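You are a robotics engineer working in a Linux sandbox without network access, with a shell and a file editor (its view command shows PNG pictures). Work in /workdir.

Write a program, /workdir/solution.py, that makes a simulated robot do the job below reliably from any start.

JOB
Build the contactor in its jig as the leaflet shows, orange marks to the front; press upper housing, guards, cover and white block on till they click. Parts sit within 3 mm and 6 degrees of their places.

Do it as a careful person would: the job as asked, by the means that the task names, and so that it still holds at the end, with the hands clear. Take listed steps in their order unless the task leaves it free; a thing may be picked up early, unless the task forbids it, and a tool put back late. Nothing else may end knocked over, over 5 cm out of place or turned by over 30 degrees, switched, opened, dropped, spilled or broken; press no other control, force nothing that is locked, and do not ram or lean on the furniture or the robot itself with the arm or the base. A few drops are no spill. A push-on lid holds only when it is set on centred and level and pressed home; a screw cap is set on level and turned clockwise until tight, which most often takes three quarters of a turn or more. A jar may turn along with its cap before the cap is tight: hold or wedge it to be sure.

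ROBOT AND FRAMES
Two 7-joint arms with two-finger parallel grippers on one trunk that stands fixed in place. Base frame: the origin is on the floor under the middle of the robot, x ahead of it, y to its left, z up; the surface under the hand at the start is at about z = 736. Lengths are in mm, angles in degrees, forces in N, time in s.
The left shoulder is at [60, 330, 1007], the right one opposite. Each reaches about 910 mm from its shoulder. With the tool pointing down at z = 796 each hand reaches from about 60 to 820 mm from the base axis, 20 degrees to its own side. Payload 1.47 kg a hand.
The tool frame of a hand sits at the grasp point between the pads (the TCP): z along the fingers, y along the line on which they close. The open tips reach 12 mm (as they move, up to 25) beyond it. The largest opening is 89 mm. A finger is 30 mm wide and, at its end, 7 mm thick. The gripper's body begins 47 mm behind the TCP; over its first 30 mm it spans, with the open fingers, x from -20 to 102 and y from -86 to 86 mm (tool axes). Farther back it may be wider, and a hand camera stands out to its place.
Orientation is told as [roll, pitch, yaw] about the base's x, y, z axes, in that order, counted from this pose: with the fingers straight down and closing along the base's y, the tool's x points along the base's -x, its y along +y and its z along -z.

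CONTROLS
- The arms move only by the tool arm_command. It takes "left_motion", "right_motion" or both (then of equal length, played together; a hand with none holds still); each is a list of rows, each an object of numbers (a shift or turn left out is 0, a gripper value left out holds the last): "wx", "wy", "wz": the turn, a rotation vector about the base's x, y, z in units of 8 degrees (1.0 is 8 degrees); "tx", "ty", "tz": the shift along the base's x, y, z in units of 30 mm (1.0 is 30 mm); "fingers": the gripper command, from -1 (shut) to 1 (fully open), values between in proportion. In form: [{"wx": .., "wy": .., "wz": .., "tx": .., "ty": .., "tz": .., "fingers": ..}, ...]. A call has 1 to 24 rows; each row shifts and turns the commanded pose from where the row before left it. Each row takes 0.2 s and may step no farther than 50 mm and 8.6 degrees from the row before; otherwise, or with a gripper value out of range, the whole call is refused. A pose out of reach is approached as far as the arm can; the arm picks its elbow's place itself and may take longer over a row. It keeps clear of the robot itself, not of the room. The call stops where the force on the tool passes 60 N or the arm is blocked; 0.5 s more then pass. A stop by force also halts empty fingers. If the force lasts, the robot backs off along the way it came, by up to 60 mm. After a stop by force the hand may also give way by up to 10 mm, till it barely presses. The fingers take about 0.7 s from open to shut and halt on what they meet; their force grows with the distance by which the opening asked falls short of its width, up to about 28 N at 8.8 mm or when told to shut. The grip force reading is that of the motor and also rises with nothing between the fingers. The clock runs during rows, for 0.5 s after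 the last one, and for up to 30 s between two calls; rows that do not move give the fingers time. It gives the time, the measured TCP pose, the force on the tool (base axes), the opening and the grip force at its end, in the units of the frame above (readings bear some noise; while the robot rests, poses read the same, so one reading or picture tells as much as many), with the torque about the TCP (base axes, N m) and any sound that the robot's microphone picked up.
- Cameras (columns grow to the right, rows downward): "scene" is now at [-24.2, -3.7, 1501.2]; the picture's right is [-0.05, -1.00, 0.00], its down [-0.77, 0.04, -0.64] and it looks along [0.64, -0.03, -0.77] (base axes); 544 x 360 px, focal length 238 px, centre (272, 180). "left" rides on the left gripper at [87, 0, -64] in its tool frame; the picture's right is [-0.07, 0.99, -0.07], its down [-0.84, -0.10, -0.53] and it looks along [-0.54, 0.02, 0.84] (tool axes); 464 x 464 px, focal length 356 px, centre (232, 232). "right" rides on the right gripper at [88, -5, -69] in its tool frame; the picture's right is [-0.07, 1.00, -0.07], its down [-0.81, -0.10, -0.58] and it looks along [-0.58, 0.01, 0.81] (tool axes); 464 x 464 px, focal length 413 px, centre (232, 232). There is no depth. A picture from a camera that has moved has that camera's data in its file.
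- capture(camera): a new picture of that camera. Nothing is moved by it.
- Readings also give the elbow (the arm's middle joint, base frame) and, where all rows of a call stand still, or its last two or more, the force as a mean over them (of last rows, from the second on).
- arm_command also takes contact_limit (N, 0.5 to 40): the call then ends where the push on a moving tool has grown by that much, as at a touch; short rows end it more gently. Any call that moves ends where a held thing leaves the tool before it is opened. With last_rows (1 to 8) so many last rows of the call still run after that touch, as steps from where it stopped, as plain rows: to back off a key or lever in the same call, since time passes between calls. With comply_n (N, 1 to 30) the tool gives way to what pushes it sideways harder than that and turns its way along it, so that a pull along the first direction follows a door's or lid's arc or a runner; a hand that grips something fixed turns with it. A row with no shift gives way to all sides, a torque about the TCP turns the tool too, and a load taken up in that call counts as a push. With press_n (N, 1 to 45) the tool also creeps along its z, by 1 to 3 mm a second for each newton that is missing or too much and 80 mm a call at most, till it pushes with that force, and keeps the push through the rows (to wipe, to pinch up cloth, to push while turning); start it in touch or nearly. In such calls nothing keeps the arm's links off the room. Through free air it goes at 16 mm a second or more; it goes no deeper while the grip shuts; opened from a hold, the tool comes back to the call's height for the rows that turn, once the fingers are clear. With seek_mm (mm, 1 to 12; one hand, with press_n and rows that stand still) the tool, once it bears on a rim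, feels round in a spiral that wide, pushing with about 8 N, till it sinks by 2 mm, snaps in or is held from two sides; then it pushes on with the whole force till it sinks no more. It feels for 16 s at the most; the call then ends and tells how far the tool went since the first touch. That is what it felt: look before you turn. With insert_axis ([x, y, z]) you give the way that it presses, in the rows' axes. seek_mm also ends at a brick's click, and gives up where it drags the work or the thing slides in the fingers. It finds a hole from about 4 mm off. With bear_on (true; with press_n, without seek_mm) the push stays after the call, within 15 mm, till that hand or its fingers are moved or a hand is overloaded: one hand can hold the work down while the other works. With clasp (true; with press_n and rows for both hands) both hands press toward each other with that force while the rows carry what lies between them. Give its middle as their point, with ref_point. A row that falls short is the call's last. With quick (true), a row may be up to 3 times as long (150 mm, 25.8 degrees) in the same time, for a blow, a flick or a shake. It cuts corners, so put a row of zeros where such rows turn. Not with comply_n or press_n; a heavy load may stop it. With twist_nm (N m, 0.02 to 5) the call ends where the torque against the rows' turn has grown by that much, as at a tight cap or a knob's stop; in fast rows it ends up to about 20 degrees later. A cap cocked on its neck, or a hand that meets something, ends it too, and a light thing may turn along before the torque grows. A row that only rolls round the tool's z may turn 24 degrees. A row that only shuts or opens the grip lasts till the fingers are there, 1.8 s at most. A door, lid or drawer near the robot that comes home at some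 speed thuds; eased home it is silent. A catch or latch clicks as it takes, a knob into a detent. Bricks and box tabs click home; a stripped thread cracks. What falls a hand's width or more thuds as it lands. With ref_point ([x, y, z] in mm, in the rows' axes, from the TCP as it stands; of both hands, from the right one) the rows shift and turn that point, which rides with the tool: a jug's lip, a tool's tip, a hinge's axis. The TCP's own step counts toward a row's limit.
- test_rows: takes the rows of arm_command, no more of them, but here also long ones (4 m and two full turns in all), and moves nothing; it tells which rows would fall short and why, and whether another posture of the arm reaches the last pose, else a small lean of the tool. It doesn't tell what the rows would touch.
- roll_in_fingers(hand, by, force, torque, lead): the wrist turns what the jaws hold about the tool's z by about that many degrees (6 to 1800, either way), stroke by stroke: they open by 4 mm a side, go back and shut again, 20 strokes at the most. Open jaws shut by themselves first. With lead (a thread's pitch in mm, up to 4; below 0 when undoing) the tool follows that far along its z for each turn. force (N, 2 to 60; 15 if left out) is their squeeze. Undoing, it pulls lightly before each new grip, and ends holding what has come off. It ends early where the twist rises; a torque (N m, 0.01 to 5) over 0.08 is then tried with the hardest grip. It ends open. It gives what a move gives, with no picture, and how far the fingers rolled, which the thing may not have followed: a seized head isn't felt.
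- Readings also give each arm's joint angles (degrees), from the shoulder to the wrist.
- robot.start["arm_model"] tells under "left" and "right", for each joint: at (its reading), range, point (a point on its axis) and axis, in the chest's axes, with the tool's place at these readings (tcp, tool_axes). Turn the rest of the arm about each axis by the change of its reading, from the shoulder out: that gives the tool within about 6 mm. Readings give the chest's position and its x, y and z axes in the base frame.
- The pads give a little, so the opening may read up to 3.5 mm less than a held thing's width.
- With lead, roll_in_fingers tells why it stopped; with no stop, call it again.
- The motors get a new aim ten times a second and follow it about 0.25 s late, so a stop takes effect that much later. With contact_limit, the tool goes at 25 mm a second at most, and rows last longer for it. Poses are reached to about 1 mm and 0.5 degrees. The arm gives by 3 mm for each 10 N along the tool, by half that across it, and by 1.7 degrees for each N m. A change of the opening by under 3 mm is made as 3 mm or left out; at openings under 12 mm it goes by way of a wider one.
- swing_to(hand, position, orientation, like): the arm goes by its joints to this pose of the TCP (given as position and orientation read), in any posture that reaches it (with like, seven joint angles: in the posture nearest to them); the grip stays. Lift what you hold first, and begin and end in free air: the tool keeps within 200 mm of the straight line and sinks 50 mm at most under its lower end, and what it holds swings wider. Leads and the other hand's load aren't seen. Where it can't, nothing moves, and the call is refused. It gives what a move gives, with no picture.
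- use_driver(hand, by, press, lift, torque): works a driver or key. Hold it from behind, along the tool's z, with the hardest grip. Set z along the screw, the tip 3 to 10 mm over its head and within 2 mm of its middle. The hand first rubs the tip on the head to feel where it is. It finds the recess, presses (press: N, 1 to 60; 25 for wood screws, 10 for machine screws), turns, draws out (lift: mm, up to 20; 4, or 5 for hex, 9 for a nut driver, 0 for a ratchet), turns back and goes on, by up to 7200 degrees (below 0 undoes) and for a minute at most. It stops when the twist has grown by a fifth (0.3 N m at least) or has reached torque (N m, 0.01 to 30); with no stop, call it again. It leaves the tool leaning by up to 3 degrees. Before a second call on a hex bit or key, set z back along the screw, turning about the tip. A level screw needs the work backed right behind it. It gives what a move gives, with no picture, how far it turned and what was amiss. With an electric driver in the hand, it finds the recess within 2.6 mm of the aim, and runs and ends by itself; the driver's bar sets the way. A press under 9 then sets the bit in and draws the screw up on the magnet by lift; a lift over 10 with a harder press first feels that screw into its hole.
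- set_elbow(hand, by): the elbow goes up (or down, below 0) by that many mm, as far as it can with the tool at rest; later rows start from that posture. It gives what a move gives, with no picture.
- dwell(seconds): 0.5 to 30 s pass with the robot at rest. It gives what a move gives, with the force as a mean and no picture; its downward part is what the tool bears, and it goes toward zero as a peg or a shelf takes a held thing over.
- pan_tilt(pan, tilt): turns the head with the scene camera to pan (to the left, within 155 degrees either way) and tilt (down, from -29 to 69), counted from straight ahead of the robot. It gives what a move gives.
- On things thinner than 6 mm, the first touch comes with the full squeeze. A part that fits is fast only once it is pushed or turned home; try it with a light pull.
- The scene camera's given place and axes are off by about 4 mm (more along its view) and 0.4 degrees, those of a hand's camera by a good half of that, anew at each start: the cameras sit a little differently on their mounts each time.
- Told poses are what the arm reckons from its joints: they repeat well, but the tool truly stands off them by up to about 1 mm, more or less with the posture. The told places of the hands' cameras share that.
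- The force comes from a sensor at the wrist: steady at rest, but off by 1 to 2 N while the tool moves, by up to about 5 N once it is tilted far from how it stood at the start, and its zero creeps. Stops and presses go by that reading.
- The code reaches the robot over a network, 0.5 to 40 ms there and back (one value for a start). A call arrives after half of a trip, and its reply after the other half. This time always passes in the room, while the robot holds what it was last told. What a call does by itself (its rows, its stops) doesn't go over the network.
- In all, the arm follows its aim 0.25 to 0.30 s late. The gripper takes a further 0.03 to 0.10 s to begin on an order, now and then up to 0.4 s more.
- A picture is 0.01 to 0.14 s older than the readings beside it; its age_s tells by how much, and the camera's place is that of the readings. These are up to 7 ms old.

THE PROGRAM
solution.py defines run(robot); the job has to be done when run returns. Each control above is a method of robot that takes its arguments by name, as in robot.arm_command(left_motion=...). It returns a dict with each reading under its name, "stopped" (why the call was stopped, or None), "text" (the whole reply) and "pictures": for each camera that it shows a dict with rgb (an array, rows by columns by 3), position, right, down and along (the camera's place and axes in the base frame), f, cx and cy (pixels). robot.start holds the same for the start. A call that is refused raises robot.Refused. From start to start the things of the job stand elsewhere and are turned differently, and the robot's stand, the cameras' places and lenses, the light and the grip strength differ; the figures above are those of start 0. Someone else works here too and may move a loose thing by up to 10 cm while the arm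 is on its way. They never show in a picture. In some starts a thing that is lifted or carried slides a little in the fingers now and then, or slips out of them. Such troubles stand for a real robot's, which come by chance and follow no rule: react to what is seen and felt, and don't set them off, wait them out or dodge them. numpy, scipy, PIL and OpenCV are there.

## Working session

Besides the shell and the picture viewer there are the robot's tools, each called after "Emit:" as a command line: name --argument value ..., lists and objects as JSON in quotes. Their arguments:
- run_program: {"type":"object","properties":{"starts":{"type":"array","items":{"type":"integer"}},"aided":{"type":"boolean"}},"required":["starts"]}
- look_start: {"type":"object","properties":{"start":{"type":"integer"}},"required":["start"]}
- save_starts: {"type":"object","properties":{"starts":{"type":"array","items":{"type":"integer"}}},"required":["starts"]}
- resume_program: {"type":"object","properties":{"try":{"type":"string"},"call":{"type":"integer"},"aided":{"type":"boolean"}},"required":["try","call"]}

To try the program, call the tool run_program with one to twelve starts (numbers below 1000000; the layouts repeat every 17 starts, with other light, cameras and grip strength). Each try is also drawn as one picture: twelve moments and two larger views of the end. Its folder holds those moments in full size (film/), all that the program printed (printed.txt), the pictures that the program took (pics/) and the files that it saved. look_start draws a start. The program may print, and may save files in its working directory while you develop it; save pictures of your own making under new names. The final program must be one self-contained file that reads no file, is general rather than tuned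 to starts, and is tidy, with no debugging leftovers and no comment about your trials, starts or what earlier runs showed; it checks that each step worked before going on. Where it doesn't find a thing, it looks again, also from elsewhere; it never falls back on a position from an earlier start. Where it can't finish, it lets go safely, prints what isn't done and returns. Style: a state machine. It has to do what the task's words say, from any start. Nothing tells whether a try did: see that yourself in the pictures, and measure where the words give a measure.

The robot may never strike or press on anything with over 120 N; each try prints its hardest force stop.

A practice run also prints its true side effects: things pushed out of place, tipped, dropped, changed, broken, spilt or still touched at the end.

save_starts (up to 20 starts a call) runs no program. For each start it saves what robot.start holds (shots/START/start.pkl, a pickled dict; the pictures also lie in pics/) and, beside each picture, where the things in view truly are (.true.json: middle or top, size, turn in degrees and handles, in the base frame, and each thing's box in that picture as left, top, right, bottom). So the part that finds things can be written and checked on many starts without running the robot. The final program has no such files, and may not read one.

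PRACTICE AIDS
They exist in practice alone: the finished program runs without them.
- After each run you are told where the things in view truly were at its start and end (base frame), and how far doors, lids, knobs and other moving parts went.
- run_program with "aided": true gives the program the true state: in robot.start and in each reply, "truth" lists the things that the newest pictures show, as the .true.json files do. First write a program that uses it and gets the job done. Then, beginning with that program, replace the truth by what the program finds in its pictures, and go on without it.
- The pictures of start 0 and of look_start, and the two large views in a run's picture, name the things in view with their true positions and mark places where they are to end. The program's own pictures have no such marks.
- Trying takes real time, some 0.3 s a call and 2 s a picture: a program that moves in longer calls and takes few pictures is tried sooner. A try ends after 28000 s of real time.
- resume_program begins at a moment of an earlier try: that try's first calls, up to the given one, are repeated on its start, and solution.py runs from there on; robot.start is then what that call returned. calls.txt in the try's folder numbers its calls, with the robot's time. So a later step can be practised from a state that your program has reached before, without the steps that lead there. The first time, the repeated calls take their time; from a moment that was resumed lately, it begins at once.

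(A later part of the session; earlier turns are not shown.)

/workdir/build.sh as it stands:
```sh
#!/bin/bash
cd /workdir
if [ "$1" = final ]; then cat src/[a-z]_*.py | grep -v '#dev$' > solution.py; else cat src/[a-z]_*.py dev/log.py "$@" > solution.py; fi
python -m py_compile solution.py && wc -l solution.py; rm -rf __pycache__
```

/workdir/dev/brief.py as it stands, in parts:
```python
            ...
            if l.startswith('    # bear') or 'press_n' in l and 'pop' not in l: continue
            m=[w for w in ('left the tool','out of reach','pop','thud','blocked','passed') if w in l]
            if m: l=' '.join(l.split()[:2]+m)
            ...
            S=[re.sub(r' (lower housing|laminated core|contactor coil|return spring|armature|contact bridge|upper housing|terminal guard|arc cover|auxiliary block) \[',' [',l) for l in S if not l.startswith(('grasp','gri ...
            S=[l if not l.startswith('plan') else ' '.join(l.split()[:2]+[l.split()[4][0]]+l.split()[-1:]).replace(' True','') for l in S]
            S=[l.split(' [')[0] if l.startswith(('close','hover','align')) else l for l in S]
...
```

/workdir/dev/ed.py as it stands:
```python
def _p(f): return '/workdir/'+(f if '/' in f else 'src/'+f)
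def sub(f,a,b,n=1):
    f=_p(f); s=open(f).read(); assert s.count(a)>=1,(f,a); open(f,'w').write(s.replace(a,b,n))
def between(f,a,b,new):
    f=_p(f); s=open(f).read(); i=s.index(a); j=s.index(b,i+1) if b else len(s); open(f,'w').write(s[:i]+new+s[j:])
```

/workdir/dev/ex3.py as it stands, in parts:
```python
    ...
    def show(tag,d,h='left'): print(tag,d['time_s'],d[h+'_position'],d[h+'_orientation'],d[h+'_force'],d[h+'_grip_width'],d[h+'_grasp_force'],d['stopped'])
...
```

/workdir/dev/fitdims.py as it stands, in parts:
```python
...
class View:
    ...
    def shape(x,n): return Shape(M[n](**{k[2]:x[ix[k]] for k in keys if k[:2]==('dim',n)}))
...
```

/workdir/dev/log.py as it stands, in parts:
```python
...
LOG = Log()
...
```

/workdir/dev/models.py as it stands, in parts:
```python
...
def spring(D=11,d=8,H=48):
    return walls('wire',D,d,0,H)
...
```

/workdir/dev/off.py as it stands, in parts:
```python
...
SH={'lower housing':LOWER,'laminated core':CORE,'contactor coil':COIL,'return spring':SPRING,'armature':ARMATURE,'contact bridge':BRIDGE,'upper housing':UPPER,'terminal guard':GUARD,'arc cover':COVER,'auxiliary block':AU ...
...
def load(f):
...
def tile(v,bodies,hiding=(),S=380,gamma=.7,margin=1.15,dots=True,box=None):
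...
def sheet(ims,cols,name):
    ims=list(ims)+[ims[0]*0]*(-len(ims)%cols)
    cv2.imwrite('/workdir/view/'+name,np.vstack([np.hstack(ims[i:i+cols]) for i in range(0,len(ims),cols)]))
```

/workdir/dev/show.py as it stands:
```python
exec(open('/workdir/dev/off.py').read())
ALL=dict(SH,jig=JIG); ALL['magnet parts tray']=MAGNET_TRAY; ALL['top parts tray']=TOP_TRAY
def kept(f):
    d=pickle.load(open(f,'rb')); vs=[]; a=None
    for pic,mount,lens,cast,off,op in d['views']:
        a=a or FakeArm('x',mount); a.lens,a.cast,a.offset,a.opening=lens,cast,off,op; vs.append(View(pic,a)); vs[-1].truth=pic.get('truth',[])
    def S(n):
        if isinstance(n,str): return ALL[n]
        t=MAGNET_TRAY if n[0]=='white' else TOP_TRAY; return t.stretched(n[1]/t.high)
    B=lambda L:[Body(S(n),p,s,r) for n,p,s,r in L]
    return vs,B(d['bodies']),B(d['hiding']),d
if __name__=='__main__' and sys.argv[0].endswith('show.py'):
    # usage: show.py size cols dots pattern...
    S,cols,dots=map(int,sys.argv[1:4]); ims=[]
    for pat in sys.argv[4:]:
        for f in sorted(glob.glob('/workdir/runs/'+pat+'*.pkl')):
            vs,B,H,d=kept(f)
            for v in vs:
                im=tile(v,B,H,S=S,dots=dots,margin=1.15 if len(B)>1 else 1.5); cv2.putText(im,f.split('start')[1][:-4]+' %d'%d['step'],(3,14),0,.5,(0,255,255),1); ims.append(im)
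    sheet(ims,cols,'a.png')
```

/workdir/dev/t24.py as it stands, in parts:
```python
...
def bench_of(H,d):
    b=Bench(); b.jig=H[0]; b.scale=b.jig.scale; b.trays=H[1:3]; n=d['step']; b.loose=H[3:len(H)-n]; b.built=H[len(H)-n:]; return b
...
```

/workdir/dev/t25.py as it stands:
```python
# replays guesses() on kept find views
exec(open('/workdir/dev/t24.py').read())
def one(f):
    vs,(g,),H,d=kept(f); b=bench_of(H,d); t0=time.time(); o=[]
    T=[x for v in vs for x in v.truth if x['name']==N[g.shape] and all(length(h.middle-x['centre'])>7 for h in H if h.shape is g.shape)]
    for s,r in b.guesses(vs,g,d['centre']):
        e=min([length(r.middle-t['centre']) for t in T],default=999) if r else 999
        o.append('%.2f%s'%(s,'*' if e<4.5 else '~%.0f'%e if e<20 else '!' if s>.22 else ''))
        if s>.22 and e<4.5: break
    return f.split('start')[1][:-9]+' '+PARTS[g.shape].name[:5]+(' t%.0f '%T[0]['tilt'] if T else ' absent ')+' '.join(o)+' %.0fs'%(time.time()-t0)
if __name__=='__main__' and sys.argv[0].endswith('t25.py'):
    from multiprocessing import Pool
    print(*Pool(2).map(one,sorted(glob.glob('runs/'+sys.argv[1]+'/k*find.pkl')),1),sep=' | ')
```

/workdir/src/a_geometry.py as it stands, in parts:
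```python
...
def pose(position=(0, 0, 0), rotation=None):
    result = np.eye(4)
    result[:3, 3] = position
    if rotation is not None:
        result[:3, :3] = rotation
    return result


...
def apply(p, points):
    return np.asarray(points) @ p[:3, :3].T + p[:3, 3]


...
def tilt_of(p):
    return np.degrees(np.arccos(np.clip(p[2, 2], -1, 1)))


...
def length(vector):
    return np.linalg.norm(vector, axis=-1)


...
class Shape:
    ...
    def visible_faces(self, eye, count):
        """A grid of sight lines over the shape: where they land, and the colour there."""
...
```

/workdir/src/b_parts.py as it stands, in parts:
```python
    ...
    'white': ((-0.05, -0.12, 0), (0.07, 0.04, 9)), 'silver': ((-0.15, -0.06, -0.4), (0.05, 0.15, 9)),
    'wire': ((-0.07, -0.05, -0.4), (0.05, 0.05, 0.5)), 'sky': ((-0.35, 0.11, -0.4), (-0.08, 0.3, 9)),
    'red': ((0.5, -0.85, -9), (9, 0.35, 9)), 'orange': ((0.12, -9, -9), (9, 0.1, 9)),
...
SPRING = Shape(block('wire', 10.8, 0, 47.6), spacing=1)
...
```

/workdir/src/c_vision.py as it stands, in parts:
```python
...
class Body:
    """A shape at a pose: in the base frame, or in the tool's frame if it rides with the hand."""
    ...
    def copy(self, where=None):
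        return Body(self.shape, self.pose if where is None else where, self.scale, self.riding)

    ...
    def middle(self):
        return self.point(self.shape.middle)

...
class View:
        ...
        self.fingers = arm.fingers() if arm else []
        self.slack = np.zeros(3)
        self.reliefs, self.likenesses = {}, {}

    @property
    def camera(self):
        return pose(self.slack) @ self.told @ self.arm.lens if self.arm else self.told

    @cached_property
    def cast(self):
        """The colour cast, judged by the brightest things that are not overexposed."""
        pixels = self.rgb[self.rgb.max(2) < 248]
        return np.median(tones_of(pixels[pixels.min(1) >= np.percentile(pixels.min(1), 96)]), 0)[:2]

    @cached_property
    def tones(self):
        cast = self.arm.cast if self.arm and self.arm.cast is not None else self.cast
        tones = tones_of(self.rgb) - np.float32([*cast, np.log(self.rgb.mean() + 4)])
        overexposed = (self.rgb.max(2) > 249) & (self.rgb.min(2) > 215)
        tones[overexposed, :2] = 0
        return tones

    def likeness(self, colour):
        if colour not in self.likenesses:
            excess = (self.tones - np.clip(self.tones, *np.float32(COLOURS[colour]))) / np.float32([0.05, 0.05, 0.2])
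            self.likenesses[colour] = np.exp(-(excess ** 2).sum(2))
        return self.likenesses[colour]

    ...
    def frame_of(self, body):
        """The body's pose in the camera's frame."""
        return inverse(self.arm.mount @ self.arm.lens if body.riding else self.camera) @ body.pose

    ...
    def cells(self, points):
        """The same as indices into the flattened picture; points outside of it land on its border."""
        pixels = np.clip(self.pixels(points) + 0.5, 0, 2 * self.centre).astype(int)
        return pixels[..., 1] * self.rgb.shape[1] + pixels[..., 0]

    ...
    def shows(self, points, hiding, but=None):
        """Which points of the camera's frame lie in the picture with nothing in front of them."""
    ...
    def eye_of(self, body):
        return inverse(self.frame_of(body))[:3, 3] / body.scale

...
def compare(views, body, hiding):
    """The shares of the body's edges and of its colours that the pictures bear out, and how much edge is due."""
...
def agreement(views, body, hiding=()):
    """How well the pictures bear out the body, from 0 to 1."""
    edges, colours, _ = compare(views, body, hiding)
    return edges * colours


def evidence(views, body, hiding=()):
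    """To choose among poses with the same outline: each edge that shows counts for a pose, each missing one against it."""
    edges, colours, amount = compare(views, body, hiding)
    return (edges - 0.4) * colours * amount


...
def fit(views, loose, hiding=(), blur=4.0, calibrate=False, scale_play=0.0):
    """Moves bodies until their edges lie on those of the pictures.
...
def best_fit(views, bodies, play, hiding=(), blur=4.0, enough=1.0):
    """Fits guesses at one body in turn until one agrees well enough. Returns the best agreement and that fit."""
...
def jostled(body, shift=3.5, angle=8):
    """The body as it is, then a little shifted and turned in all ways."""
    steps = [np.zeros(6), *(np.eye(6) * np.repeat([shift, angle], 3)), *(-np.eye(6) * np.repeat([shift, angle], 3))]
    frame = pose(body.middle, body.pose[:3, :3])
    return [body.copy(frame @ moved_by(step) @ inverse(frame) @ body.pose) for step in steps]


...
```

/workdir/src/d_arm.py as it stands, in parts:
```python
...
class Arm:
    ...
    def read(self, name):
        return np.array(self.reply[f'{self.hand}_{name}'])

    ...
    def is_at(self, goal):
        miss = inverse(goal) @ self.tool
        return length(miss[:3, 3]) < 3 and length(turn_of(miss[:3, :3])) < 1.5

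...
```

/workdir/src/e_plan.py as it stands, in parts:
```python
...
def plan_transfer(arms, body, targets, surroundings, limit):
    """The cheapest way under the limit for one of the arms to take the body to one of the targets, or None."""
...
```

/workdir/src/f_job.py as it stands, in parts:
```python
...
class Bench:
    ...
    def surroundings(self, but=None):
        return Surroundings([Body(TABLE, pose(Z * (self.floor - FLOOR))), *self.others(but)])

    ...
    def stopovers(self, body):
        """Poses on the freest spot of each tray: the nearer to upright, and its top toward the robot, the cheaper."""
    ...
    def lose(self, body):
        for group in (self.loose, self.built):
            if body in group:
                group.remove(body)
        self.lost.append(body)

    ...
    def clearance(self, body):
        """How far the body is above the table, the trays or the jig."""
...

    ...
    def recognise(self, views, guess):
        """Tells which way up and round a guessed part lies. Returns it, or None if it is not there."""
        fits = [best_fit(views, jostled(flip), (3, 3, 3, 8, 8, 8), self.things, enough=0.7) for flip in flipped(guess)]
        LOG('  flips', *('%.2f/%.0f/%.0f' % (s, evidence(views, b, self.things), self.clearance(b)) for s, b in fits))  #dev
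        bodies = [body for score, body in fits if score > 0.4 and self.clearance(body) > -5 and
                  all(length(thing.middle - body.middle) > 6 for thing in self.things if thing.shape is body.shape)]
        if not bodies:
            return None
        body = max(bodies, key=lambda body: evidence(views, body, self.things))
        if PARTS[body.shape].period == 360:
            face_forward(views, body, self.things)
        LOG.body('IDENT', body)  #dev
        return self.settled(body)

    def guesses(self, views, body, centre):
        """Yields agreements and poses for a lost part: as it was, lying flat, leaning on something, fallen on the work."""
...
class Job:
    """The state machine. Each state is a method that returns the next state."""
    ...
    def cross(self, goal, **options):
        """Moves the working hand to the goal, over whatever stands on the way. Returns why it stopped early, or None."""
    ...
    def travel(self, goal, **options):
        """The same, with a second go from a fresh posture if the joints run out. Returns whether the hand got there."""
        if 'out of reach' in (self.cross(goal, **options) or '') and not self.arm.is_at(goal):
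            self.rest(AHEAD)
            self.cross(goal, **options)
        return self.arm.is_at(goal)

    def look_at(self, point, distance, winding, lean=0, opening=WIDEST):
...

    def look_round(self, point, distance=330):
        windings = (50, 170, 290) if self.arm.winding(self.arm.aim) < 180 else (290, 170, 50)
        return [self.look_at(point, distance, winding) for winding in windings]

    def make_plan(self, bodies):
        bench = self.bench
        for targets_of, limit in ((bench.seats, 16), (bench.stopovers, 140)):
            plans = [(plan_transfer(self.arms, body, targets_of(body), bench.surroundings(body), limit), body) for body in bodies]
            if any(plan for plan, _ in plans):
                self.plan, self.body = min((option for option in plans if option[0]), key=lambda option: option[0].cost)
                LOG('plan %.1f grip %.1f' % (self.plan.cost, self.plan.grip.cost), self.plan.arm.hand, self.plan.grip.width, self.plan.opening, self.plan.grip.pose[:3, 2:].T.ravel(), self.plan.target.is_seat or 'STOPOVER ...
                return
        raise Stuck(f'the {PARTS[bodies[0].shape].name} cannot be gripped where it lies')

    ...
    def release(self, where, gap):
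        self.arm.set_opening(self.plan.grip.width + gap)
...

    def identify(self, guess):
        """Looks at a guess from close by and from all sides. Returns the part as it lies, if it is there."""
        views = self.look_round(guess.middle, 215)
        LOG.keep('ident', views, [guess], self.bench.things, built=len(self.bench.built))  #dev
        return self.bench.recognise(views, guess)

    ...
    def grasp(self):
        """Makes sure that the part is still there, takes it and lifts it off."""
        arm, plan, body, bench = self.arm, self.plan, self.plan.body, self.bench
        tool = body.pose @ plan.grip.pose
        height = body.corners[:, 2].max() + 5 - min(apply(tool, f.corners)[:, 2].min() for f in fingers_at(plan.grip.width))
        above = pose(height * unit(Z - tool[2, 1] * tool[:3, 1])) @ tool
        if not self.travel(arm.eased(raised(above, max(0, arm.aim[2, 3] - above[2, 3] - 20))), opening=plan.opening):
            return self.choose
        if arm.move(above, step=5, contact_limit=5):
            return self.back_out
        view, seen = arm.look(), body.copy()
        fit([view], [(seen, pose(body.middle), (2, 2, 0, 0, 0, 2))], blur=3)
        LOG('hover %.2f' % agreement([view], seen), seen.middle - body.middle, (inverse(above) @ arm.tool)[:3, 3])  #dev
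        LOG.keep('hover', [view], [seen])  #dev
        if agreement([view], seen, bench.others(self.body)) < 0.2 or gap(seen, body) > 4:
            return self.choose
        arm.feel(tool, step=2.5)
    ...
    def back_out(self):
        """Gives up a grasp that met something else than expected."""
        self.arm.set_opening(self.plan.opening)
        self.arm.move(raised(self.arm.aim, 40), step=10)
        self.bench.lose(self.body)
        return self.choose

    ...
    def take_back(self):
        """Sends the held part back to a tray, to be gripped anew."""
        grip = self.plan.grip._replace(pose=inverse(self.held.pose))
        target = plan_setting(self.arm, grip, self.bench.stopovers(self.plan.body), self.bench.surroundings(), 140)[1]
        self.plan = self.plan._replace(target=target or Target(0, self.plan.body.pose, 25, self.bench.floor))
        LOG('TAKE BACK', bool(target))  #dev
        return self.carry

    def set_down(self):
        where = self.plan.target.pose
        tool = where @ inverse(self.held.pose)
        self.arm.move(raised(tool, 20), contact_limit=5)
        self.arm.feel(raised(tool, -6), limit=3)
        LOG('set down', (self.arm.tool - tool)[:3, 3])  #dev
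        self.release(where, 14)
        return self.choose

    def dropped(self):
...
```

```bash
cd /workdir && cat > /tmp/v1.py <<'E'
exec(open('/workdir/dev/show.py').read())
def busy(v,s=2.):
    down,right=np.gradient(v.tones[...,2]); sq=(right+1j*down)**2
    a,b,c=(cv2.GaussianBlur(p,(0,0),s) for p in (abs(sq),sq.real,sq.imag))
    return np.sqrt(np.maximum(a-np.hypot(b,c),0))
def vals(vs,b,H):
    o=[]
    for v in vs:
        p,_=b.shape.visible_faces(v.eye_of(b),20); p=apply(v.frame_of(b),p*b.scale); p=p[v.shows(p,H,b)]; o.append(busy(v).take(v.cells(p)))
    o=np.concatenate(o); return np.percentile(o,(20,50))*1000 if len(o) else np.array([99,99.])
import collections
R=collections.defaultdict(list)
for f in sorted(glob.glob('runs/01[34]*/k0[0-4]*.pkl')):
    if 'start113' in f or 'find' in f or 'calib' in f: continue
    vs,B,H,d=kept(f)
    for b in B:
        if b.shape is SPRING:
            e=min([length(b.middle-x['centre']) for v in vs for x in v.truth if 'spring' in x['name']],default=99)
            R[d['tag'],b.riding or e<5].append(vals(vs,b,H+B))
for k,v in sorted(R.items()): print(k,len(v),'min',np.min(v,0),'med',np.median(v,0),'max',np.max(v,0))
ims=[]
for f in ('014_start135/k023_find','014_start124/k017_find'):
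    vs,B,H,d=kept('runs/'+f+'.pkl')
    for v in vs[:2]:
        ims+=[v.raw[100:400,80:380,::-1],np.dstack([np.clip(busy(v)[100:400,80:380]*5000,0,255).astype(np.uint8)]*3)]
sheet(ims,4,'a.png')
E
time python /tmp/v1.py
```

```text
('align', True) 32 min [55.27 91.27] med [ 74.4  115.83] max [111.25 162.05]
('close', np.False_) 12 min [4.25 6.6 ] med [5.1  8.92] max [ 6.13 17.83]
('close', np.True_) 36 min [32.92 44.04] med [50.16 68.01] max [72.92 99.29]
('hover', False) 10 min [3.41 5.15] med [ 8.9  15.81] max [11.99 20.84]
('hover', np.True_) 36 min [30.99 42.73] med [56.79 75.29] max [ 78.77 107.48]
('ident', np.False_) 12 min [3.89 7.46] med [ 7.79 17.2 ] max [12.68 24.57]
('ident', np.True_) 3 min [66.81 84.97] med [67.47 89.85] max [ 82.43 120.77]
('inspect', np.True_) 31 min [52.61 71.93] med [ 75.89 110.32] max [107.8  141.22]
('survey', np.True_) 34 min [40.83 55.33] med [66.04 89.19] max [ 99.75 130.08]
real	0m11.447s
user	0m9.785s
sys	0m1.193s
```

View /workdir/view/a.png

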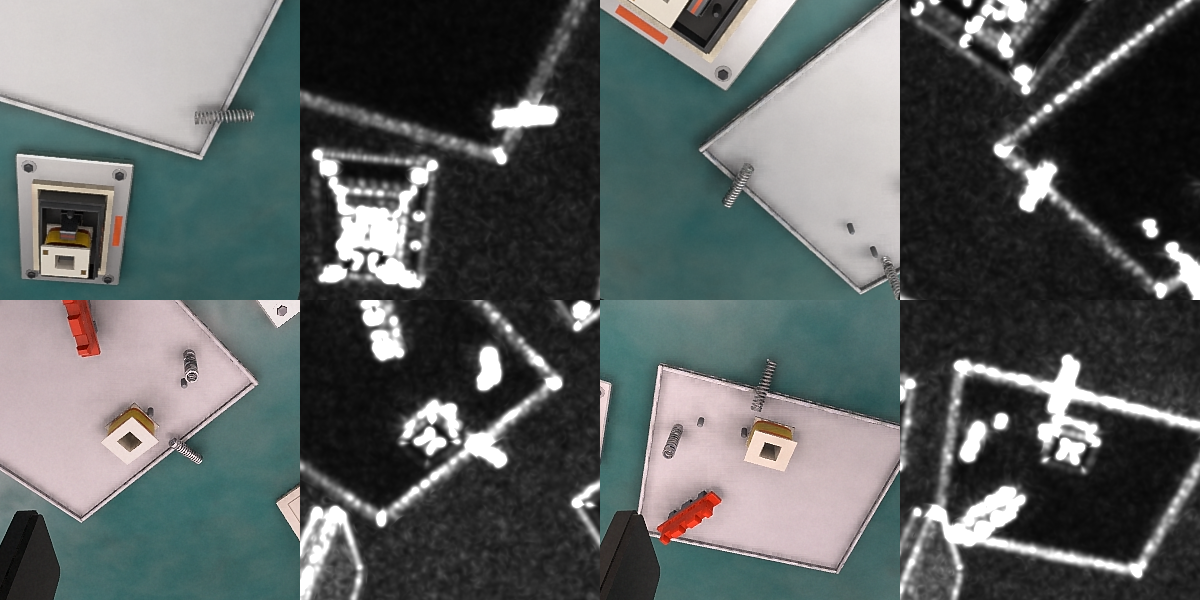

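```bash
cd /workdir && python - <<'E'
exec(open('/workdir/dev/ed.py').read())
sub('c_vision.py',"""    def likeness(self, colour):""",'''    @cached_property
    def roughness(self):
        """From 0 to 1, how much the picture varies in all directions round each pixel, as on the turns of a spring."""
        down, right = np.gradient(self.tones[..., 2])
        squared = (right + 1j * down) ** 2
        total, real, imaginary = (cv2.GaussianBlur(part, (0, 0), 2) for part in (abs(squared), squared.real, squared.imag))
        return np.clip((total - np.hypot(real, imaginary)) / 0.042 ** 2, 0, 1)

    def likeness(self, colour):''')
sub('c_vision.py',"np.exp(-(excess ** 2).sum(2))","np.exp(-(excess ** 2).sum(2)) * (self.roughness if colour == 'wire' else 1)")
sub('b_parts.py',"'wire': ((-0.07, -0.05, -0.4), (0.05, 0.05, 0.5))","'wire': ((-0.2, -0.07, -0.5), (0.05, 0.1, 0.6))")
sub('f_job.py',"if score > 0.4 and self.clearance(body) > -5 and\n                  all(","if score > 0.4 and self.clearance(body) > -5\n                  and evidence(views, body, self.things) > 35\n                  and all(")
E
cat > dev/t28.py <<'E'
# agreement / evidence of kept bodies, per part and tag
exec(open('/workdir/dev/show.py').read())
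import collections
N={v:k for k,v in SH.items()}
def one(f):
    if 'start113' in f or 'find' in f or 'calib' in f: return []
    d=pickle.load(open(f,'rb'))
    if not any(isinstance(b[0],str) and any(w in b[0] for w in sys.argv[3:]) for b in d['bodies']): return []
    vs,B,H,d=kept(f); o=[]
    for b in B:
        if b.shape in N and any(w in N[b.shape] for w in sys.argv[3:]):
            e=min([length(b.middle-x['centre']) for v in vs for x in v.truth if x['name']==N[b.shape]],default=99)
            o.append(((N[b.shape],d['tag'],bool(b.riding or e<5)),(agreement(vs,b,H+B),evidence(vs,b,H+B))))
    return o
from multiprocessing import Pool
R=collections.defaultdict(list)
for o in Pool(2).map(one,sorted(glob.glob('runs/%s/k*%s.pkl'%tuple(sys.argv[1:3])))):
    for k,v in o: R[k].append(v)
for k,v in sorted(R.items()): print(*k,len(v),'min %.2f/%.0f med %.2f/%.0f max %.2f/%.0f'%(*np.min(v,0),*np.median(v,0),*np.max(v,0)))
E
time python dev/t28.py '01[34]*' '' spring guard;  python dev/t28.py '013*' inspect core coil arm bridge cover; sed -i "s#sorted(glob.glob('runs/'+sys.argv\[1\]+'/k\*find.pkl'))#sorted(f for p in sys.argv[1:] for f in glob.glob('runs/'+p+'*find.pkl'))#" dev/t25.py; python dev/t25.py '014*119/k023' '014*124/k017' '014*130/k0[23]' '014*135/k0[23]'; python dev/t24.py '01[34]*' | grep -E 'spring|cover' | cut -c1-90
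```

```text
return spring align True 32 min 0.24/-2 med 0.46/13 max 0.64/29
return spring close False 16 min 0.03/-4 med 0.06/2 max 0.21/7
return spring close True 36 min 0.46/8 med 0.71/70 max 0.88/120
return spring hover False 12 min -0.03/-19 med 0.05/-3 max 0.11/1
return spring hover True 36 min 0.46/5 med 0.63/24 max 0.79/39
return spring ident False 12 min 0.02/-13 med 0.10/-0 max 0.18/16
return spring ident True 3 min 0.80/124 med 0.80/143 max 0.81/161
return spring inspect True 31 min 0.55/21 med 0.68/61 max 0.86/111
return spring survey True 34 min 0.46/28 med 0.68/92 max 0.85/161
terminal guard align True 110 min 0.47/33 med 0.55/68 max 0.90/198
terminal guard close False 1 min 0.19/-123 med 0.19/-123 max 0.19/-123
terminal guard close True 57 min 0.59/129 med 0.84/289 max 0.88/336
terminal guard hover True 56 min 0.55/64 med 0.83/155 max 0.92/195
terminal guard ident True 7 min 0.47/93 med 0.72/313 max 0.82/482
terminal guard inspect True 39 min 0.75/247 med 0.80/277 max 0.84/306
terminal guard survey True 34 min 0.60/334 med 0.81/479 max 0.85/546
arc cover inspect True 20 min 0.77/217 med 0.79/225 max 0.83/248
armature inspect True 10 min 0.70/181 med 0.74/205 max 0.78/236
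contact bridge inspect True 30 min 0.57/49 med 0.65/71 max 0.70/90
contactor coil inspect True 11 min 0.79/211 med 0.80/231 max 0.85/245
laminated core inspect True 11 min 0.61/130 med 0.71/163 max 0.74/189
119/k023 sprin t90 0.05 0.83* 2s | 124/k017 sprin t109 0.13 0.30~7 0.13 0.50~18 5s | 130/k023 sprin t0 0.20~12 0.85* 2s | 130/k030 sprin t0 0.24~12 0.81* 2s | 130/k034 sprin t0 0.79* 0s | 135/k023 sprin t90 0.00 0.41~6 0.08 0.47~13 4s | 135/k026 sprin t90 0.01 0.37~9 0.15~17 0.51* 5s | 135/k034 sprin t90 0.23! 0.13 0.04 0.11 3s | 135/k038 sprin t90 0.23! 0.13 0.02 0.11 3s
118/k020 spring 0.80/161/-3 0.78/144/-3 [0.6 0.6 0.8] yaw -0 tilt 90/90 1s
119/k024 spring 0.04/-1/-4 0.04/-1/-4 NONE [-13.2 -36.9  19.7] yaw -3 tilt 12/90 1s
119/k025 spring 0.82/178/-1 0.77/149/-3 [ 2.1 -0.2  1.9] yaw -0 tilt 90/90 1s
124/k018 spring 0.07/-13/-5 0.07/-13/-5 NONE [-37.7   4.1  13.5] yaw -13 tilt 6/109 1s
124/k019 spring 0.19/13/-3 0.19/13/-3 NONE [ -40.8 -145.9   -2.9] yaw 12 tilt 90/109 1s
130/k024 spring 0.22/10/-3 0.22/10/-4 NONE [ 1.  11.8 -0.8] yaw 14 tilt 1/0 1s
130/k031 spring 0.25/12/-6 0.25/12/-6 NONE [ 0.6 11.5 -2.4] yaw -15 tilt 2/0 1s
130/k035 spring 0.79/106/-2 0.79/106/-2 [ 0.2 -0.2  1.4] yaw -5 tilt 0/0 0s
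132/k083 cover 0.45/14/1 0.45/14/0 NONE [  62.4 -455.1   20. ] yaw 1 tilt 164/0 2s
135/k024 spring 0.08/-4/-2 0.08/-3/-3 NONE [-14.4 -54.4  -6.7] yaw 8 tilt 90/90 1s
135/k025 spring 0.06/-8/-4 0.08/-2/-2 NONE [-10.4 -46.9  -4.6] yaw 8 tilt 90/90 1s
135/k027 spring 0.15/15/-5 0.15/12/-4 NONE [131.9 -55.7 -19.7] yaw -8 tilt 90/0 1s
135/k035 spring 0.15/14/-4 0.17/13/-4 NONE no truth 1s
135/k039 spring 0.18/17/-4 0.18/10/-8 NONE no truth 1s
135/k043 spring 0.19/18/-8 0.16/20/-3 NONE no truth 1s
135/k047 spring 0.18/18/-4 0.17/15/-4 NONE no truth 1s
real	0m31.563s
user	0m52.505s
sys	0m3.498s
```

```bash
cd /workdir && cat > /tmp/v2.py <<'E'
exec(open('/workdir/dev/t24.py').read())
ims=[]
for f in ('014_start135/k023_find','014_start124/k017_find'):
    vs,(g,),H,d=kept('runs/'+f+'.pkl'); b=bench_of(H,d)
    G=list(b.guesses(vs,g,d['centre'])); s,r=G[3]
    t=min([x for v in vs for x in v.truth if 'spring' in x['name']],key=lambda t:length(r.middle-t['centre'])); print(t['centre'],t['tilt'],t['size'],b.floor,[(round(s,2),r.middle.round(),round(tilt_of(r.pose))) for s,r in G])
    ims+=[tile(v,[r],H,S=230,margin=1.7) for v in vs]
    s2,r2=best_fit(vs,jostled(r.copy(pose(t['centre']-r.middle)@r.pose),2,15),(3,3,3,8,8,8),H,blur=2); print(s2,r2.middle,tilt_of(r2.pose),compare(vs,r2,H))
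    ims+=[tile(v,[r2],H,S=230,margin=1.7) for v in vs]
sheet(ims,6,'a.png')
E
python /tmp/v2.py
```

```text
[424.0, -158.0, 757.0] 90 [11.0, 11.0, 48.0] 746.1998061875934 [(np.float64(0.0), array([ 481., -136.,  769.]), 5), (np.float64(0.41), array([ 425., -159.,  751.]), 90), (np.float64(0.08), array([ 443., -156.,  769.]), 0), (np.float64(0.47), array([ 428., -160.,  745.]), 53)]
0.3713063720176007 [ 424.63 -157.76  754.33] 53.32422847249749 (np.float64(0.41957897565782637), np.float64(0.8849498987299288), np.float64(320.7))
[696.0, -253.0, 755.0] 109 [10.0, 10.0, 45.0] 747.9445966196932 [(np.float64(0.13), array([ 658., -249.,  769.]), 6), (np.float64(0.3), array([ 693., -256.,  750.]), 90), (np.float64(0.13), array([ 655., -112.,  776.]), 0), (np.float64(0.5), array([ 683., -254.,  743.]), 167)]
0.0509823070417316 [ 695.21 -253.08  754.4 ] 171.02341849086108 (np.float64(0.0818131240639479), np.float64(0.6231556076734353), np.float64(252.6))
```

View /workdir/view/a.png

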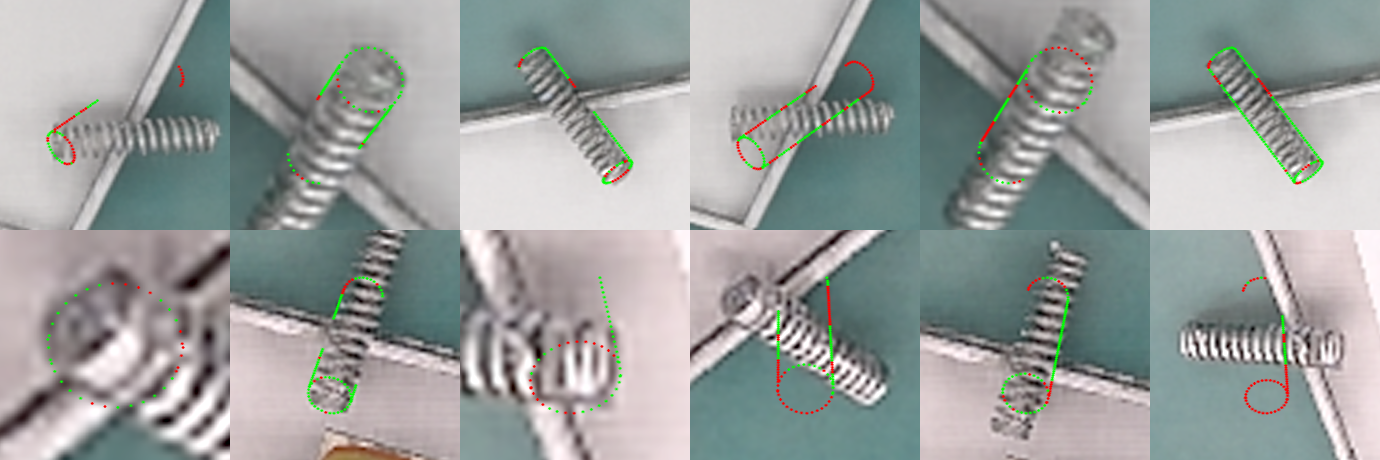

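```bash
cd /workdir && python - <<'E'
exec(open('/workdir/dev/ed.py').read())
between('c_vision.py',"def best_fit","def locate",'''def best_fit(views, bodies, play, hiding=(), blur=4.0, enough=1.0):
    """Fits guesses at one body in turn until one agrees well enough. Returns the agreement of the best fit, and that fit."""
    best = -np.inf, -1, None
    for body in map(Body.copy, bodies):
        fit(views, [(body, pose(body.middle), play)], hiding, blur)
        edges, colours, amount = compare(views, body, hiding)
        best = max(best, (edges * colours * amount ** 0.5, edges * colours, body), key=first)
        if best[1] > enough:
            break
    return best[1:]


''')
E
python dev/t25.py '014*119/k023' '014*124/k017' '014*130/k0[23]' '014*135/k0[23]'; python /tmp/v2.py | cut -c1-400
```

```text
119/k023 sprin t90 0.05 0.83* 2s | 124/k017 sprin t109 0.13 0.30~7 0.13 0.36* 5s | 130/k023 sprin t0 0.20~12 0.85* 2s | 130/k030 sprin t0 0.24~13 0.81* 2s | 130/k034 sprin t0 0.79* 0s | 135/k023 sprin t90 0.00 0.41~6 0.08 0.46* 5s | 135/k026 sprin t90 0.01 0.37~9 0.15~17 0.51* 5s | 135/k034 sprin t90 0.22 0.13 0.04 0.11 3s | 135/k038 sprin t90 0.23! 0.13 0.02 0.11 3s
[424.0, -158.0, 757.0] 90 [11.0, 11.0, 48.0] 746.1998061875934 [(np.float64(0.0), array([ 481., -136.,  769.]), 5), (np.float64(0.41), array([ 425., -159.,  751.]), 90), (np.float64(0.08), array([ 443., -156.,  769.]), 0), (np.float64(0.46), array([ 425., -156.,  759.]), 84)]
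0.5518377163374514 [ 423.85 -157.84  755.45] 83.77379373866458 (np.float64(0.6022777837562916), np.float64(0.9162511572247358), np.float64(363.5))
[696.0, -253.0, 755.0] 109 [10.0, 10.0, 45.0] 747.9445966196932 [(np.float64(0.13), array([ 658., -249.,  769.]), 6), (np.float64(0.3), array([ 693., -256.,  750.]), 90), (np.float64(0.13), array([ 655., -112.,  776.]), 0), (np.float64(0.36), array([ 697., -252.,  758.]), 59)]
0.42948085686685955 [ 694.57 -254.43  752.69] 57.28275150392925 (np.float64(0.5083487757586419), np.float64(0.8448547087104072), np.float64(365.5))
```

```bash
cd /workdir && python - <<'E'
exec(open('/workdir/dev/ed.py').read())
sub('f_job.py',"def look_round(self, point, distance=330):","def look_round(self, point, distance=330, lean=0):")
sub('f_job.py',"self.look_at(point, distance, winding) for","self.look_at(point, distance, winding, lean) for")
sub('f_job.py',"self.look_round(guess.middle, 215)","self.look_round(guess.middle, 215, lean=-10)")
sub('f_job.py',"""            self.cross(goal, **options)
        return self.arm.is_at(goal)""","""            self.cross(goal, **options)
        return self.arm.is_at(goal)""")
sub('f_job.py',"""opening=plan.opening):
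            return self.choose""","""opening=plan.opening):
            arm.failures.append(tool)
            return self.choose""")
sub('f_job.py','''something else than expected."""
''','''something else than expected."""
        self.arm.failures.append(self.plan.body.pose @ self.plan.grip.pose)
''')
sub('f_job.py','''to be gripped anew."""
        grip =''','''to be gripped anew."""
        self.arm.failures.append(self.plan.target.pose @ self.plan.grip.pose)
        grip =''')
sub('f_job.py',"""        self.release(where, 14)
""","""        self.release(where, 14)
        self.bench.lose(self.body)
""")
sub('f_job.py',"self.plan.grip.pose[:3, 2:].T.ravel(), self.plan","'Xyz'[abs(self.plan.grip.pose[:3, 1]).argmax()] + '%.0f>%.0f' % tuple(180 - tilt_of(p.pose @ self.plan.grip.pose) for p in (self.plan.body, self.plan.target)), self.plan")
sub('dev/brief.py',"[l.split()[4][0]]+l.split()[-1:]","[l.split()[4][0]]+l.split()[-2:]")
sub('dev/brief.py',"'blocked','passed')","'blocked','passed','leant')")
E
cat > dev/sab2.py <<'E'


# lays parts on their sides, to practise the recovery
_make_plan = Job.make_plan
LOG.laid = set(); LOG.rng = None
def _plan(job, bodies):
    k = len(job.bench.built)
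    if LOG.rng is None:
        LOG.rng = np.random.default_rng(int(abs(job.bench.jig.pose[0, 3]) * 1000)); LOG.which = set(LOG.rng.choice(SAB_STEPS, SAB_N, replace=False))
        LOG.pick = LOG.rng.integers(0, 2, 20)
    if k in LOG.which and k not in LOG.laid:
        body = bodies[0]; T = [t._replace(cost=5 * (abs(t.pose[2, LOG.pick[k]]) > .5)) for t in job.bench.stopovers(body) if abs(tilt_of(t.pose) - 90) < 1]
        plan = plan_transfer(job.arms, body, T, job.bench.surroundings(body), 45)
        LOG('LAYING', bool(plan) and '%.0f>%.0f' % tuple(180 - tilt_of(p.pose @ plan.grip.pose) for p in (plan.body, plan.target)))
        if plan:
            job.plan, job.body = plan, body
            return
        LOG.laid.add(k)
    _make_plan(job, bodies)
Job.make_plan = _plan
LOG.sabotage = lambda *a: LOG.laid.add(len(LOG.job.bench.built))
SAB_STEPS, SAB_N = [0, 1, 2, 3, 5, 6, 7, 10, 12, 13], 5
E
./build.sh dev/sab2.py
```

```text
1823 solution.py
```

Emit:
run_program --starts '[136,137,138,139,140,141,142,143]' --aided true

```text
start 136: the program ran to its end; ended at 1144 s after 577 calls; force stops 0; side effects: none; picture: runs/015_start136/film.png
truly, at the start (base frame, mm): lower housing middle [660.0, 318.0, 752.0], turned 77.0 degrees; laminated core middle [559.0, 378.0, 754.0], turned 132.0 degrees; contactor coil middle [574.0, 312.0, 753.0], turned -26.0 degrees; return spring middle [531.0, 275.0, 763.0], turned -123.0 degrees; return spring middle [545.0, 233.0, 763.0], turned -85.0 degrees; armature middle [675.0, 203.0, 758.0], turned -68.0 degrees; contact bridge middle [523.0, -205.0, 746.0], turned 86.0 degrees; contact bridge middle [541.0, -247.0, 746.0], turned 39.0 degrees; contact bridge middle [559.0, -300.0, 746.0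], turned -117.0 degrees; upper housing middle [667.0, -189.0, 766.0], turned 109.0 degrees; terminal guard middle [604.0, -370.0, 750.0], turned 153.0 degrees; terminal guard middle [644.0, -321.0, 750.0], turned -2.0 degrees; arc cover middle [700.0, -285.0, 758.0], turned 161.0 degrees; auxiliary block middle [572.0, -223.0, 751.0], turned 123.0 degrees; magnet parts tray middle [615.0, 286.0, 743.0], turned -101.0 degrees; top parts tray middle [631.0, -259.0, 740.0], turned -63.0 degrees
truly, at the end (base frame, mm): lower housing middle [637.0, 13.0, 757.0], turned -81.0 degrees; armature middle [637.0, 13.0, 801.0], turned -81.0 degrees; contact bridge middle [637.0, 12.0, 816.0], turned -81.0 degrees; contact bridge middle [641.0, -11.0, 816.0], turned 99.0 degrees; contact bridge middle [634.0, 36.0, 816.0], turned 100.0 degrees; upper housing middle [637.0, 13.0, 788.0], turned -81.0 degrees; terminal guard middle [614.0, 9.0, 820.0], turned -81.0 degrees; terminal guard middle [661.0, 17.0, 820.0], turned -81.0 degrees; arc cover middle [637.0, 13.0, 827.0], turned 99.0 degrees; auxiliary block middle [637.0, 13.0, 854.0], turned 99.0 degrees

start 137: the program ran to its end; ended at 1242 s after 580 calls; force stops 0; side effects: none; picture: runs/015_start137/film.png
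truly, at the start (base frame, mm): lower housing middle [635.0, 379.0, 752.0], turned 96.0 degrees; laminated core middle [523.0, 442.0, 755.0], turned 0.0 degrees; contactor coil middle [534.0, 383.0, 754.0], turned 175.0 degrees; return spring middle [502.0, 318.0, 764.0], turned -106.0 degrees; return spring middle [518.0, 262.0, 764.0], turned 46.0 degrees; armature middle [630.0, 296.0, 759.0], turned 21.0 degrees; contact bridge middle [526.0, -61.0, 746.0], turned 156.0 degrees; contact bridge middle [555.0, -81.0, 746.0], turned -60.0 degrees; contact bridge middle [555.0, -122.0, 746.0], turned 23.0 degrees; upper housing middle [686.0, -38.0, 767.0], turned 111.0 degrees; terminal guard middle [607.0, -214.0, 751.0], turned 53.0 degrees; terminal guard middle [655.0, -183.0, 751.0], turned -112.0 degrees; arc cover middle [715.0, -155.0, 759.0], turned 101.0 degrees; auxiliary block middle [604.0, -99.0, 752.0], turned -25.0 degrees; top parts tray middle [639.0, -124.0, 741.0], turned -72.0 degrees; magnet parts tray middle [579.0, 350.0, 744.0], turned -97.0 degrees
truly, at the end (base frame, mm): lower housing middle [624.0, 113.0, 758.0], turned -85.0 degrees; upper housing middle [624.0, 113.0, 790.0], turned -85.0 degrees; terminal guard middle [600.0, 111.0, 822.0], turned 96.0 degrees; terminal guard middle [648.0, 115.0, 822.0], turned 95.0 degrees; arc cover middle [624.0, 113.0, 830.0], turned 95.0 degrees; auxiliary block middle [624.0, 113.0, 857.0], turned 96.0 degrees; magnet parts tray middle [579.0, 350.0, 744.0], turned -97.0 degrees

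start 138: the program ran to its end; ended at 1321 s after 630 calls; force stops 0; side effects: none; picture: runs/015_start138/film.png
truly, at the start (base frame, mm): lower housing middle [653.0, -327.0, 756.0], turned -95.0 degrees; laminated core middle [504.0, -342.0, 759.0], turned 62.0 degrees; contactor coil middle [540.0, -365.0, 758.0], turned 164.0 degrees; return spring middle [524.0, -462.0, 767.0], turned -36.0 degrees; return spring middle [561.0, -466.0, 767.0], turned -83.0 degrees; armature middle [674.0, -441.0, 763.0], turned 99.0 degrees; contact bridge middle [506.0, 203.0, 751.0], turned -57.0 degrees; contact bridge middle [496.0, 148.0, 751.0], turned -96.0 degrees; contact bridge middle [496.0, 111.0, 751.0], turned 86.0 degrees; upper housing middle [636.0, 148.0, 770.0], turned 109.0 degrees; terminal guard middle [516.0, 12.0, 755.0], turned 31.0 degrees; terminal guard middle [572.0, 39.0, 755.0], turned 89.0 degrees; arc cover middle [639.0, 17.0, 763.0], turned -90.0 degrees; auxiliary block middle [567.0, 128.0, 756.0], turned -163.0 degrees; top parts tray middle [583.0, 95.0, 745.0], turned -90.0 degrees; magnet parts tray middle [592.0, -396.0, 748.0], turned -85.0 degrees
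truly, at the end (base frame, mm): lower housing middle [621.0, -162.0, 762.0], turned -94.0 degrees; upper housing middle [621.0, -162.0, 793.0], turned -94.0 degrees; terminal guard middle [645.0, -163.0, 824.0], turned -94.0 degrees; terminal guard middle [598.0, -160.0, 824.0], turned 86.0 degrees; arc cover middle [621.0, -162.0, 832.0], turned 86.0 degrees; auxiliary block middle [621.0, -162.0, 858.0], turned 86.0 degrees; magnet parts tray middle [591.0, -396.0, 748.0], turned -85.0 degrees

start 139: the program ran to its end; ended at 1087 s after 555 calls; force stops 0; side effects: none; picture: runs/015_start139/film.png
truly, at the start (base frame, mm): lower housing middle [599.0, -321.0, 757.0], turned -65.0 degrees; laminated core middle [698.0, -345.0, 759.0], turned 168.0 degrees; contactor coil middle [695.0, -270.0, 758.0], turned -19.0 degrees; return spring middle [715.0, -238.0, 768.0], turned 93.0 degrees; return spring middle [716.0, -171.0, 768.0], turned -143.0 degrees; armature middle [571.0, -227.0, 764.0], turned -159.0 degrees; upper housing middle [629.0, 128.0, 771.0], turned -79.0 degrees; terminal guard middle [682.0, 308.0, 756.0], turned 56.0 degrees; terminal guard middle [641.0, 260.0, 756.0], turned -66.0 degrees; arc cover middle [575.0, 234.0, 763.0], turned -57.0 degrees; auxiliary block middle [693.0, 152.0, 757.0], turned -108.0 degrees; magnet parts tray middle [650.0, -274.0, 749.0], turned 96.0 degrees; leaflet middle [952.0, -190.0, 867.0], turned -94.0 degrees
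truly, at the end (base frame, mm): lower housing middle [640.0, -38.0, 763.0], turned -98.0 degrees; upper housing middle [640.0, -38.0, 794.0], turned -98.0 degrees; terminal guard middle [663.0, -41.0, 825.0], turned 82.0 degrees; terminal guard middle [616.0, -34.0, 825.0], turned -98.0 degrees; arc cover middle [640.0, -38.0, 832.0], turned -98.0 degrees; auxiliary block middle [640.0, -38.0, 859.0], turned -98.0 degrees

start 140: the program ran to its end; ended at 438 s after 236 calls; force stops 0; side effects: none; picture: runs/015_start140/film.png
truly, at the start (base frame, mm): lower housing middle [663.0, 313.0, 750.0], turned -100.0 degrees; laminated core middle [553.0, 334.0, 753.0], turned 115.0 degrees; contactor coil middle [576.0, 252.0, 752.0], turned 56.0 degrees; armature middle [698.0, 192.0, 757.0], turned -88.0 degrees; contact bridge middle [548.0, -139.0, 745.0], turned 175.0 degrees; contact bridge middle [548.0, -200.0, 745.0], turned 135.0 degrees; contact bridge middle [584.0, -251.0, 745.0], turned 77.0 degrees; upper housing middle [681.0, -143.0, 765.0], turned 111.0 degrees; terminal guard middle [619.0, -316.0, 749.0], turned -10.0 degrees; terminal guard middle [638.0, -289.0, 749.0], turned -10.0 degrees; arc cover middle [732.0, -258.0, 757.0], turned -48.0 degrees; auxiliary block middle [614.0, -155.0, 750.0], turned -79.0 degrees; top parts tray middle [646.0, -224.0, 739.0], turned -71.0 degrees
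truly, at the end (base frame, mm): lower housing middle [644.0, 12.0, 756.0], turned -81.0 degrees; laminated core middle [644.0, 11.0, 763.0], turned 99.0 degrees; contactor coil middle [645.0, 11.0, 772.0], turned 99.0 degrees; return spring middle [602.0, 230.0, 762.0], turned 33.0 degrees; return spring middle [594.0, 309.0, 762.0], turned 96.0 degrees; armature middle [698.0, 192.0, 757.0], turned -88.0 degrees; upper housing middle [681.0, -143.0, 765.0], turned 111.0 degrees; terminal guard middle [619.0, -316.0, 749.0], turned -10.0 degrees; terminal guard middle [638.0, -289.0, 749.0], turned -10.0 degrees; arc cover middle [732.0, -258.0, 757.0], turned -48.0 degrees; auxiliary block middle [614.0, -155.0, 750.0], turned -79.0 degrees; magnet parts tray middle [630.0, 261.0, 742.0], turned -85.0 degrees
The job cannot go on: the spring does not go in
Not built in: spring, spring, armature, upper housing, contact bridge, contact bridge, contact bridge, guard, guard, cover, white block

start 141: the program ran to its end; ended at 1184 s after 577 calls; force stops 0; side effects: none; picture: runs/015_start141/film.png
truly, at the start (base frame, mm): lower housing middle [540.0, -313.0, 759.0], turned 95.0 degrees; laminated core middle [632.0, -367.0, 761.0], turned 101.0 degrees; contactor coil middle [616.0, -290.0, 760.0], turned -151.0 degrees; return spring middle [656.0, -253.0, 769.0], turned 110.0 degrees; return spring middle [632.0, -187.0, 769.0], turned -62.0 degrees; armature middle [540.0, -212.0, 765.0], turned 143.0 degrees; contact bridge middle [538.0, 356.0, 754.0], turned -94.0 degrees; contact bridge middle [560.0, 303.0, 754.0], turned 49.0 degrees; contact bridge middle [552.0, 256.0, 754.0], turned 133.0 degrees; upper housing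 middle [689.0, 278.0, 773.0], turned 80.0 degrees; terminal guard middle [530.0, 185.0, 758.0], turned -44.0 degrees; terminal guard middle [599.0, 181.0, 758.0], turned 107.0 degrees; arc cover middle [671.0, 168.0, 765.0], turned 160.0 degrees; auxiliary block middle [619.0, 318.0, 759.0], turned 54.0 degrees; top parts tray middle [612.0, 256.0, 748.0], turned -100.0 degrees; magnet parts tray middle [586.0, -282.0, 751.0], turned 88.0 degrees
truly, at the end (base frame, mm): lower housing middle [624.0, -45.0, 764.0], turned -95.0 degrees; upper housing middle [624.0, -45.0, 794.0], turned -95.0 degrees; terminal guard middle [646.0, -47.0, 824.0], turned 85.0 degrees; terminal guard middle [601.0, -43.0, 824.0], turned 85.0 degrees; arc cover middle [624.0, -45.0, 831.0], turned 85.0 degrees; auxiliary block middle [624.0, -45.0, 857.0], turned -96.0 degrees

start 142: the program ran to its end; ended at 1627 s after 805 calls; force stops 0; side effects: none; picture: runs/015_start142/film.png
truly, at the start (base frame, mm): lower housing middle [401.0, -280.0, 763.0], turned 70.0 degrees; laminated core middle [520.0, -345.0, 765.0], turned -90.0 degrees; contactor coil middle [529.0, -281.0, 764.0], turned 102.0 degrees; return spring middle [562.0, -248.0, 774.0], turned -51.0 degrees; return spring middle [565.0, -217.0, 774.0], turned 74.0 degrees; armature middle [471.0, -171.0, 770.0], turned 19.0 degrees; contact bridge middle [566.0, 96.0, 757.0], turned 140.0 degrees; contact bridge middle [597.0, 115.0, 757.0], turned -150.0 degrees; contact bridge middle [587.0, 182.0, 757.0], turned -138.0 degrees; upper housing middle [483.0, 194.0, 777.0], turned -123.0 degrees; terminal guard middle [641.0, 243.0, 762.0], turned 18.0 degrees; terminal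 guard middle [606.0, 256.0, 762.0], turned 24.0 degrees; arc cover middle [520.0, 295.0, 769.0], turned -127.0 degrees; auxiliary block middle [554.0, 148.0, 762.0], turned 83.0 degrees; top parts tray middle [552.0, 204.0, 752.0], turned 63.0 degrees; magnet parts tray middle [495.0, -259.0, 754.0], turned 55.0 degrees
truly, at the end (base frame, mm): lower housing middle [585.0, -44.0, 769.0], turned -97.0 degrees; upper housing middle [585.0, -44.0, 800.0], turned -97.0 degrees; terminal guard middle [608.0, -47.0, 832.0], turned -97.0 degrees; terminal guard middle [561.0, -41.0, 832.0], turned -97.0 degrees; arc cover middle [585.0, -44.0, 840.0], turned 83.0 degrees; auxiliary block middle [585.0, -44.0, 866.0], turned -97.0 degrees

start 143: the program ran to its end; ended at 1000 s after 488 calls; force stops 0; side effects: none; picture: runs/015_start143/film.png
truly, at the start (base frame, mm): lower housing middle [728.0, -138.0, 756.0], turned 110.0 degrees; laminated core middle [619.0, -193.0, 758.0], turned 159.0 degrees; contactor coil middle [666.0, -224.0, 757.0], turned -36.0 degrees; return spring middle [691.0, -254.0, 767.0], turned -3.0 degrees; return spring middle [700.0, -281.0, 767.0], turned -105.0 degrees; armature middle [769.0, -228.0, 762.0], turned 136.0 degrees; contact bridge middle [444.0, 298.0, 751.0], turned 68.0 degrees; contact bridge middle [474.0, 231.0, 751.0], turned 17.0 degrees; contact bridge middle [498.0, 190.0, 751.0], turned -35.0 degrees; upper housing middle [587.0, 299.0, 770.0], turned -69.0 degrees; terminal guard middle [537.0, 156.0, 755.0], turned 92.0 degrees; terminal guard middle [564.0, 162.0, 755.0], turned -90.0 degrees; arc cover middle [652.0, 187.0, 762.0], turned -13.0 degrees; auxiliary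 block middle [521.0, 272.0, 756.0], turned 131.0 degrees; top parts tray middle [562.0, 235.0, 745.0], turned -64.0 degrees; magnet parts tray middle [708.0, -212.0, 748.0], turned -58.0 degrees
truly, at the end (base frame, mm): lower housing middle [682.0, 46.0, 762.0], turned -76.0 degrees; armature middle [682.0, 46.0, 804.0], turned -76.0 degrees; contact bridge middle [571.0, 325.0, 751.0], turned 30.0 degrees; upper housing middle [682.0, 46.0, 792.0], turned -76.0 degrees; terminal guard middle [537.0, 156.0, 755.0], turned 92.0 degrees; terminal guard middle [564.0, 162.0, 755.0], turned -90.0 degrees; arc cover middle [652.0, 187.0, 762.0], turned -13.0 degrees; auxiliary block middle [521.0, 272.0, 756.0], turned 131.0 degrees
The job cannot go on: the contact bridge does not go in
Not built in: contact bridge, guard, guard, cover, white block
```

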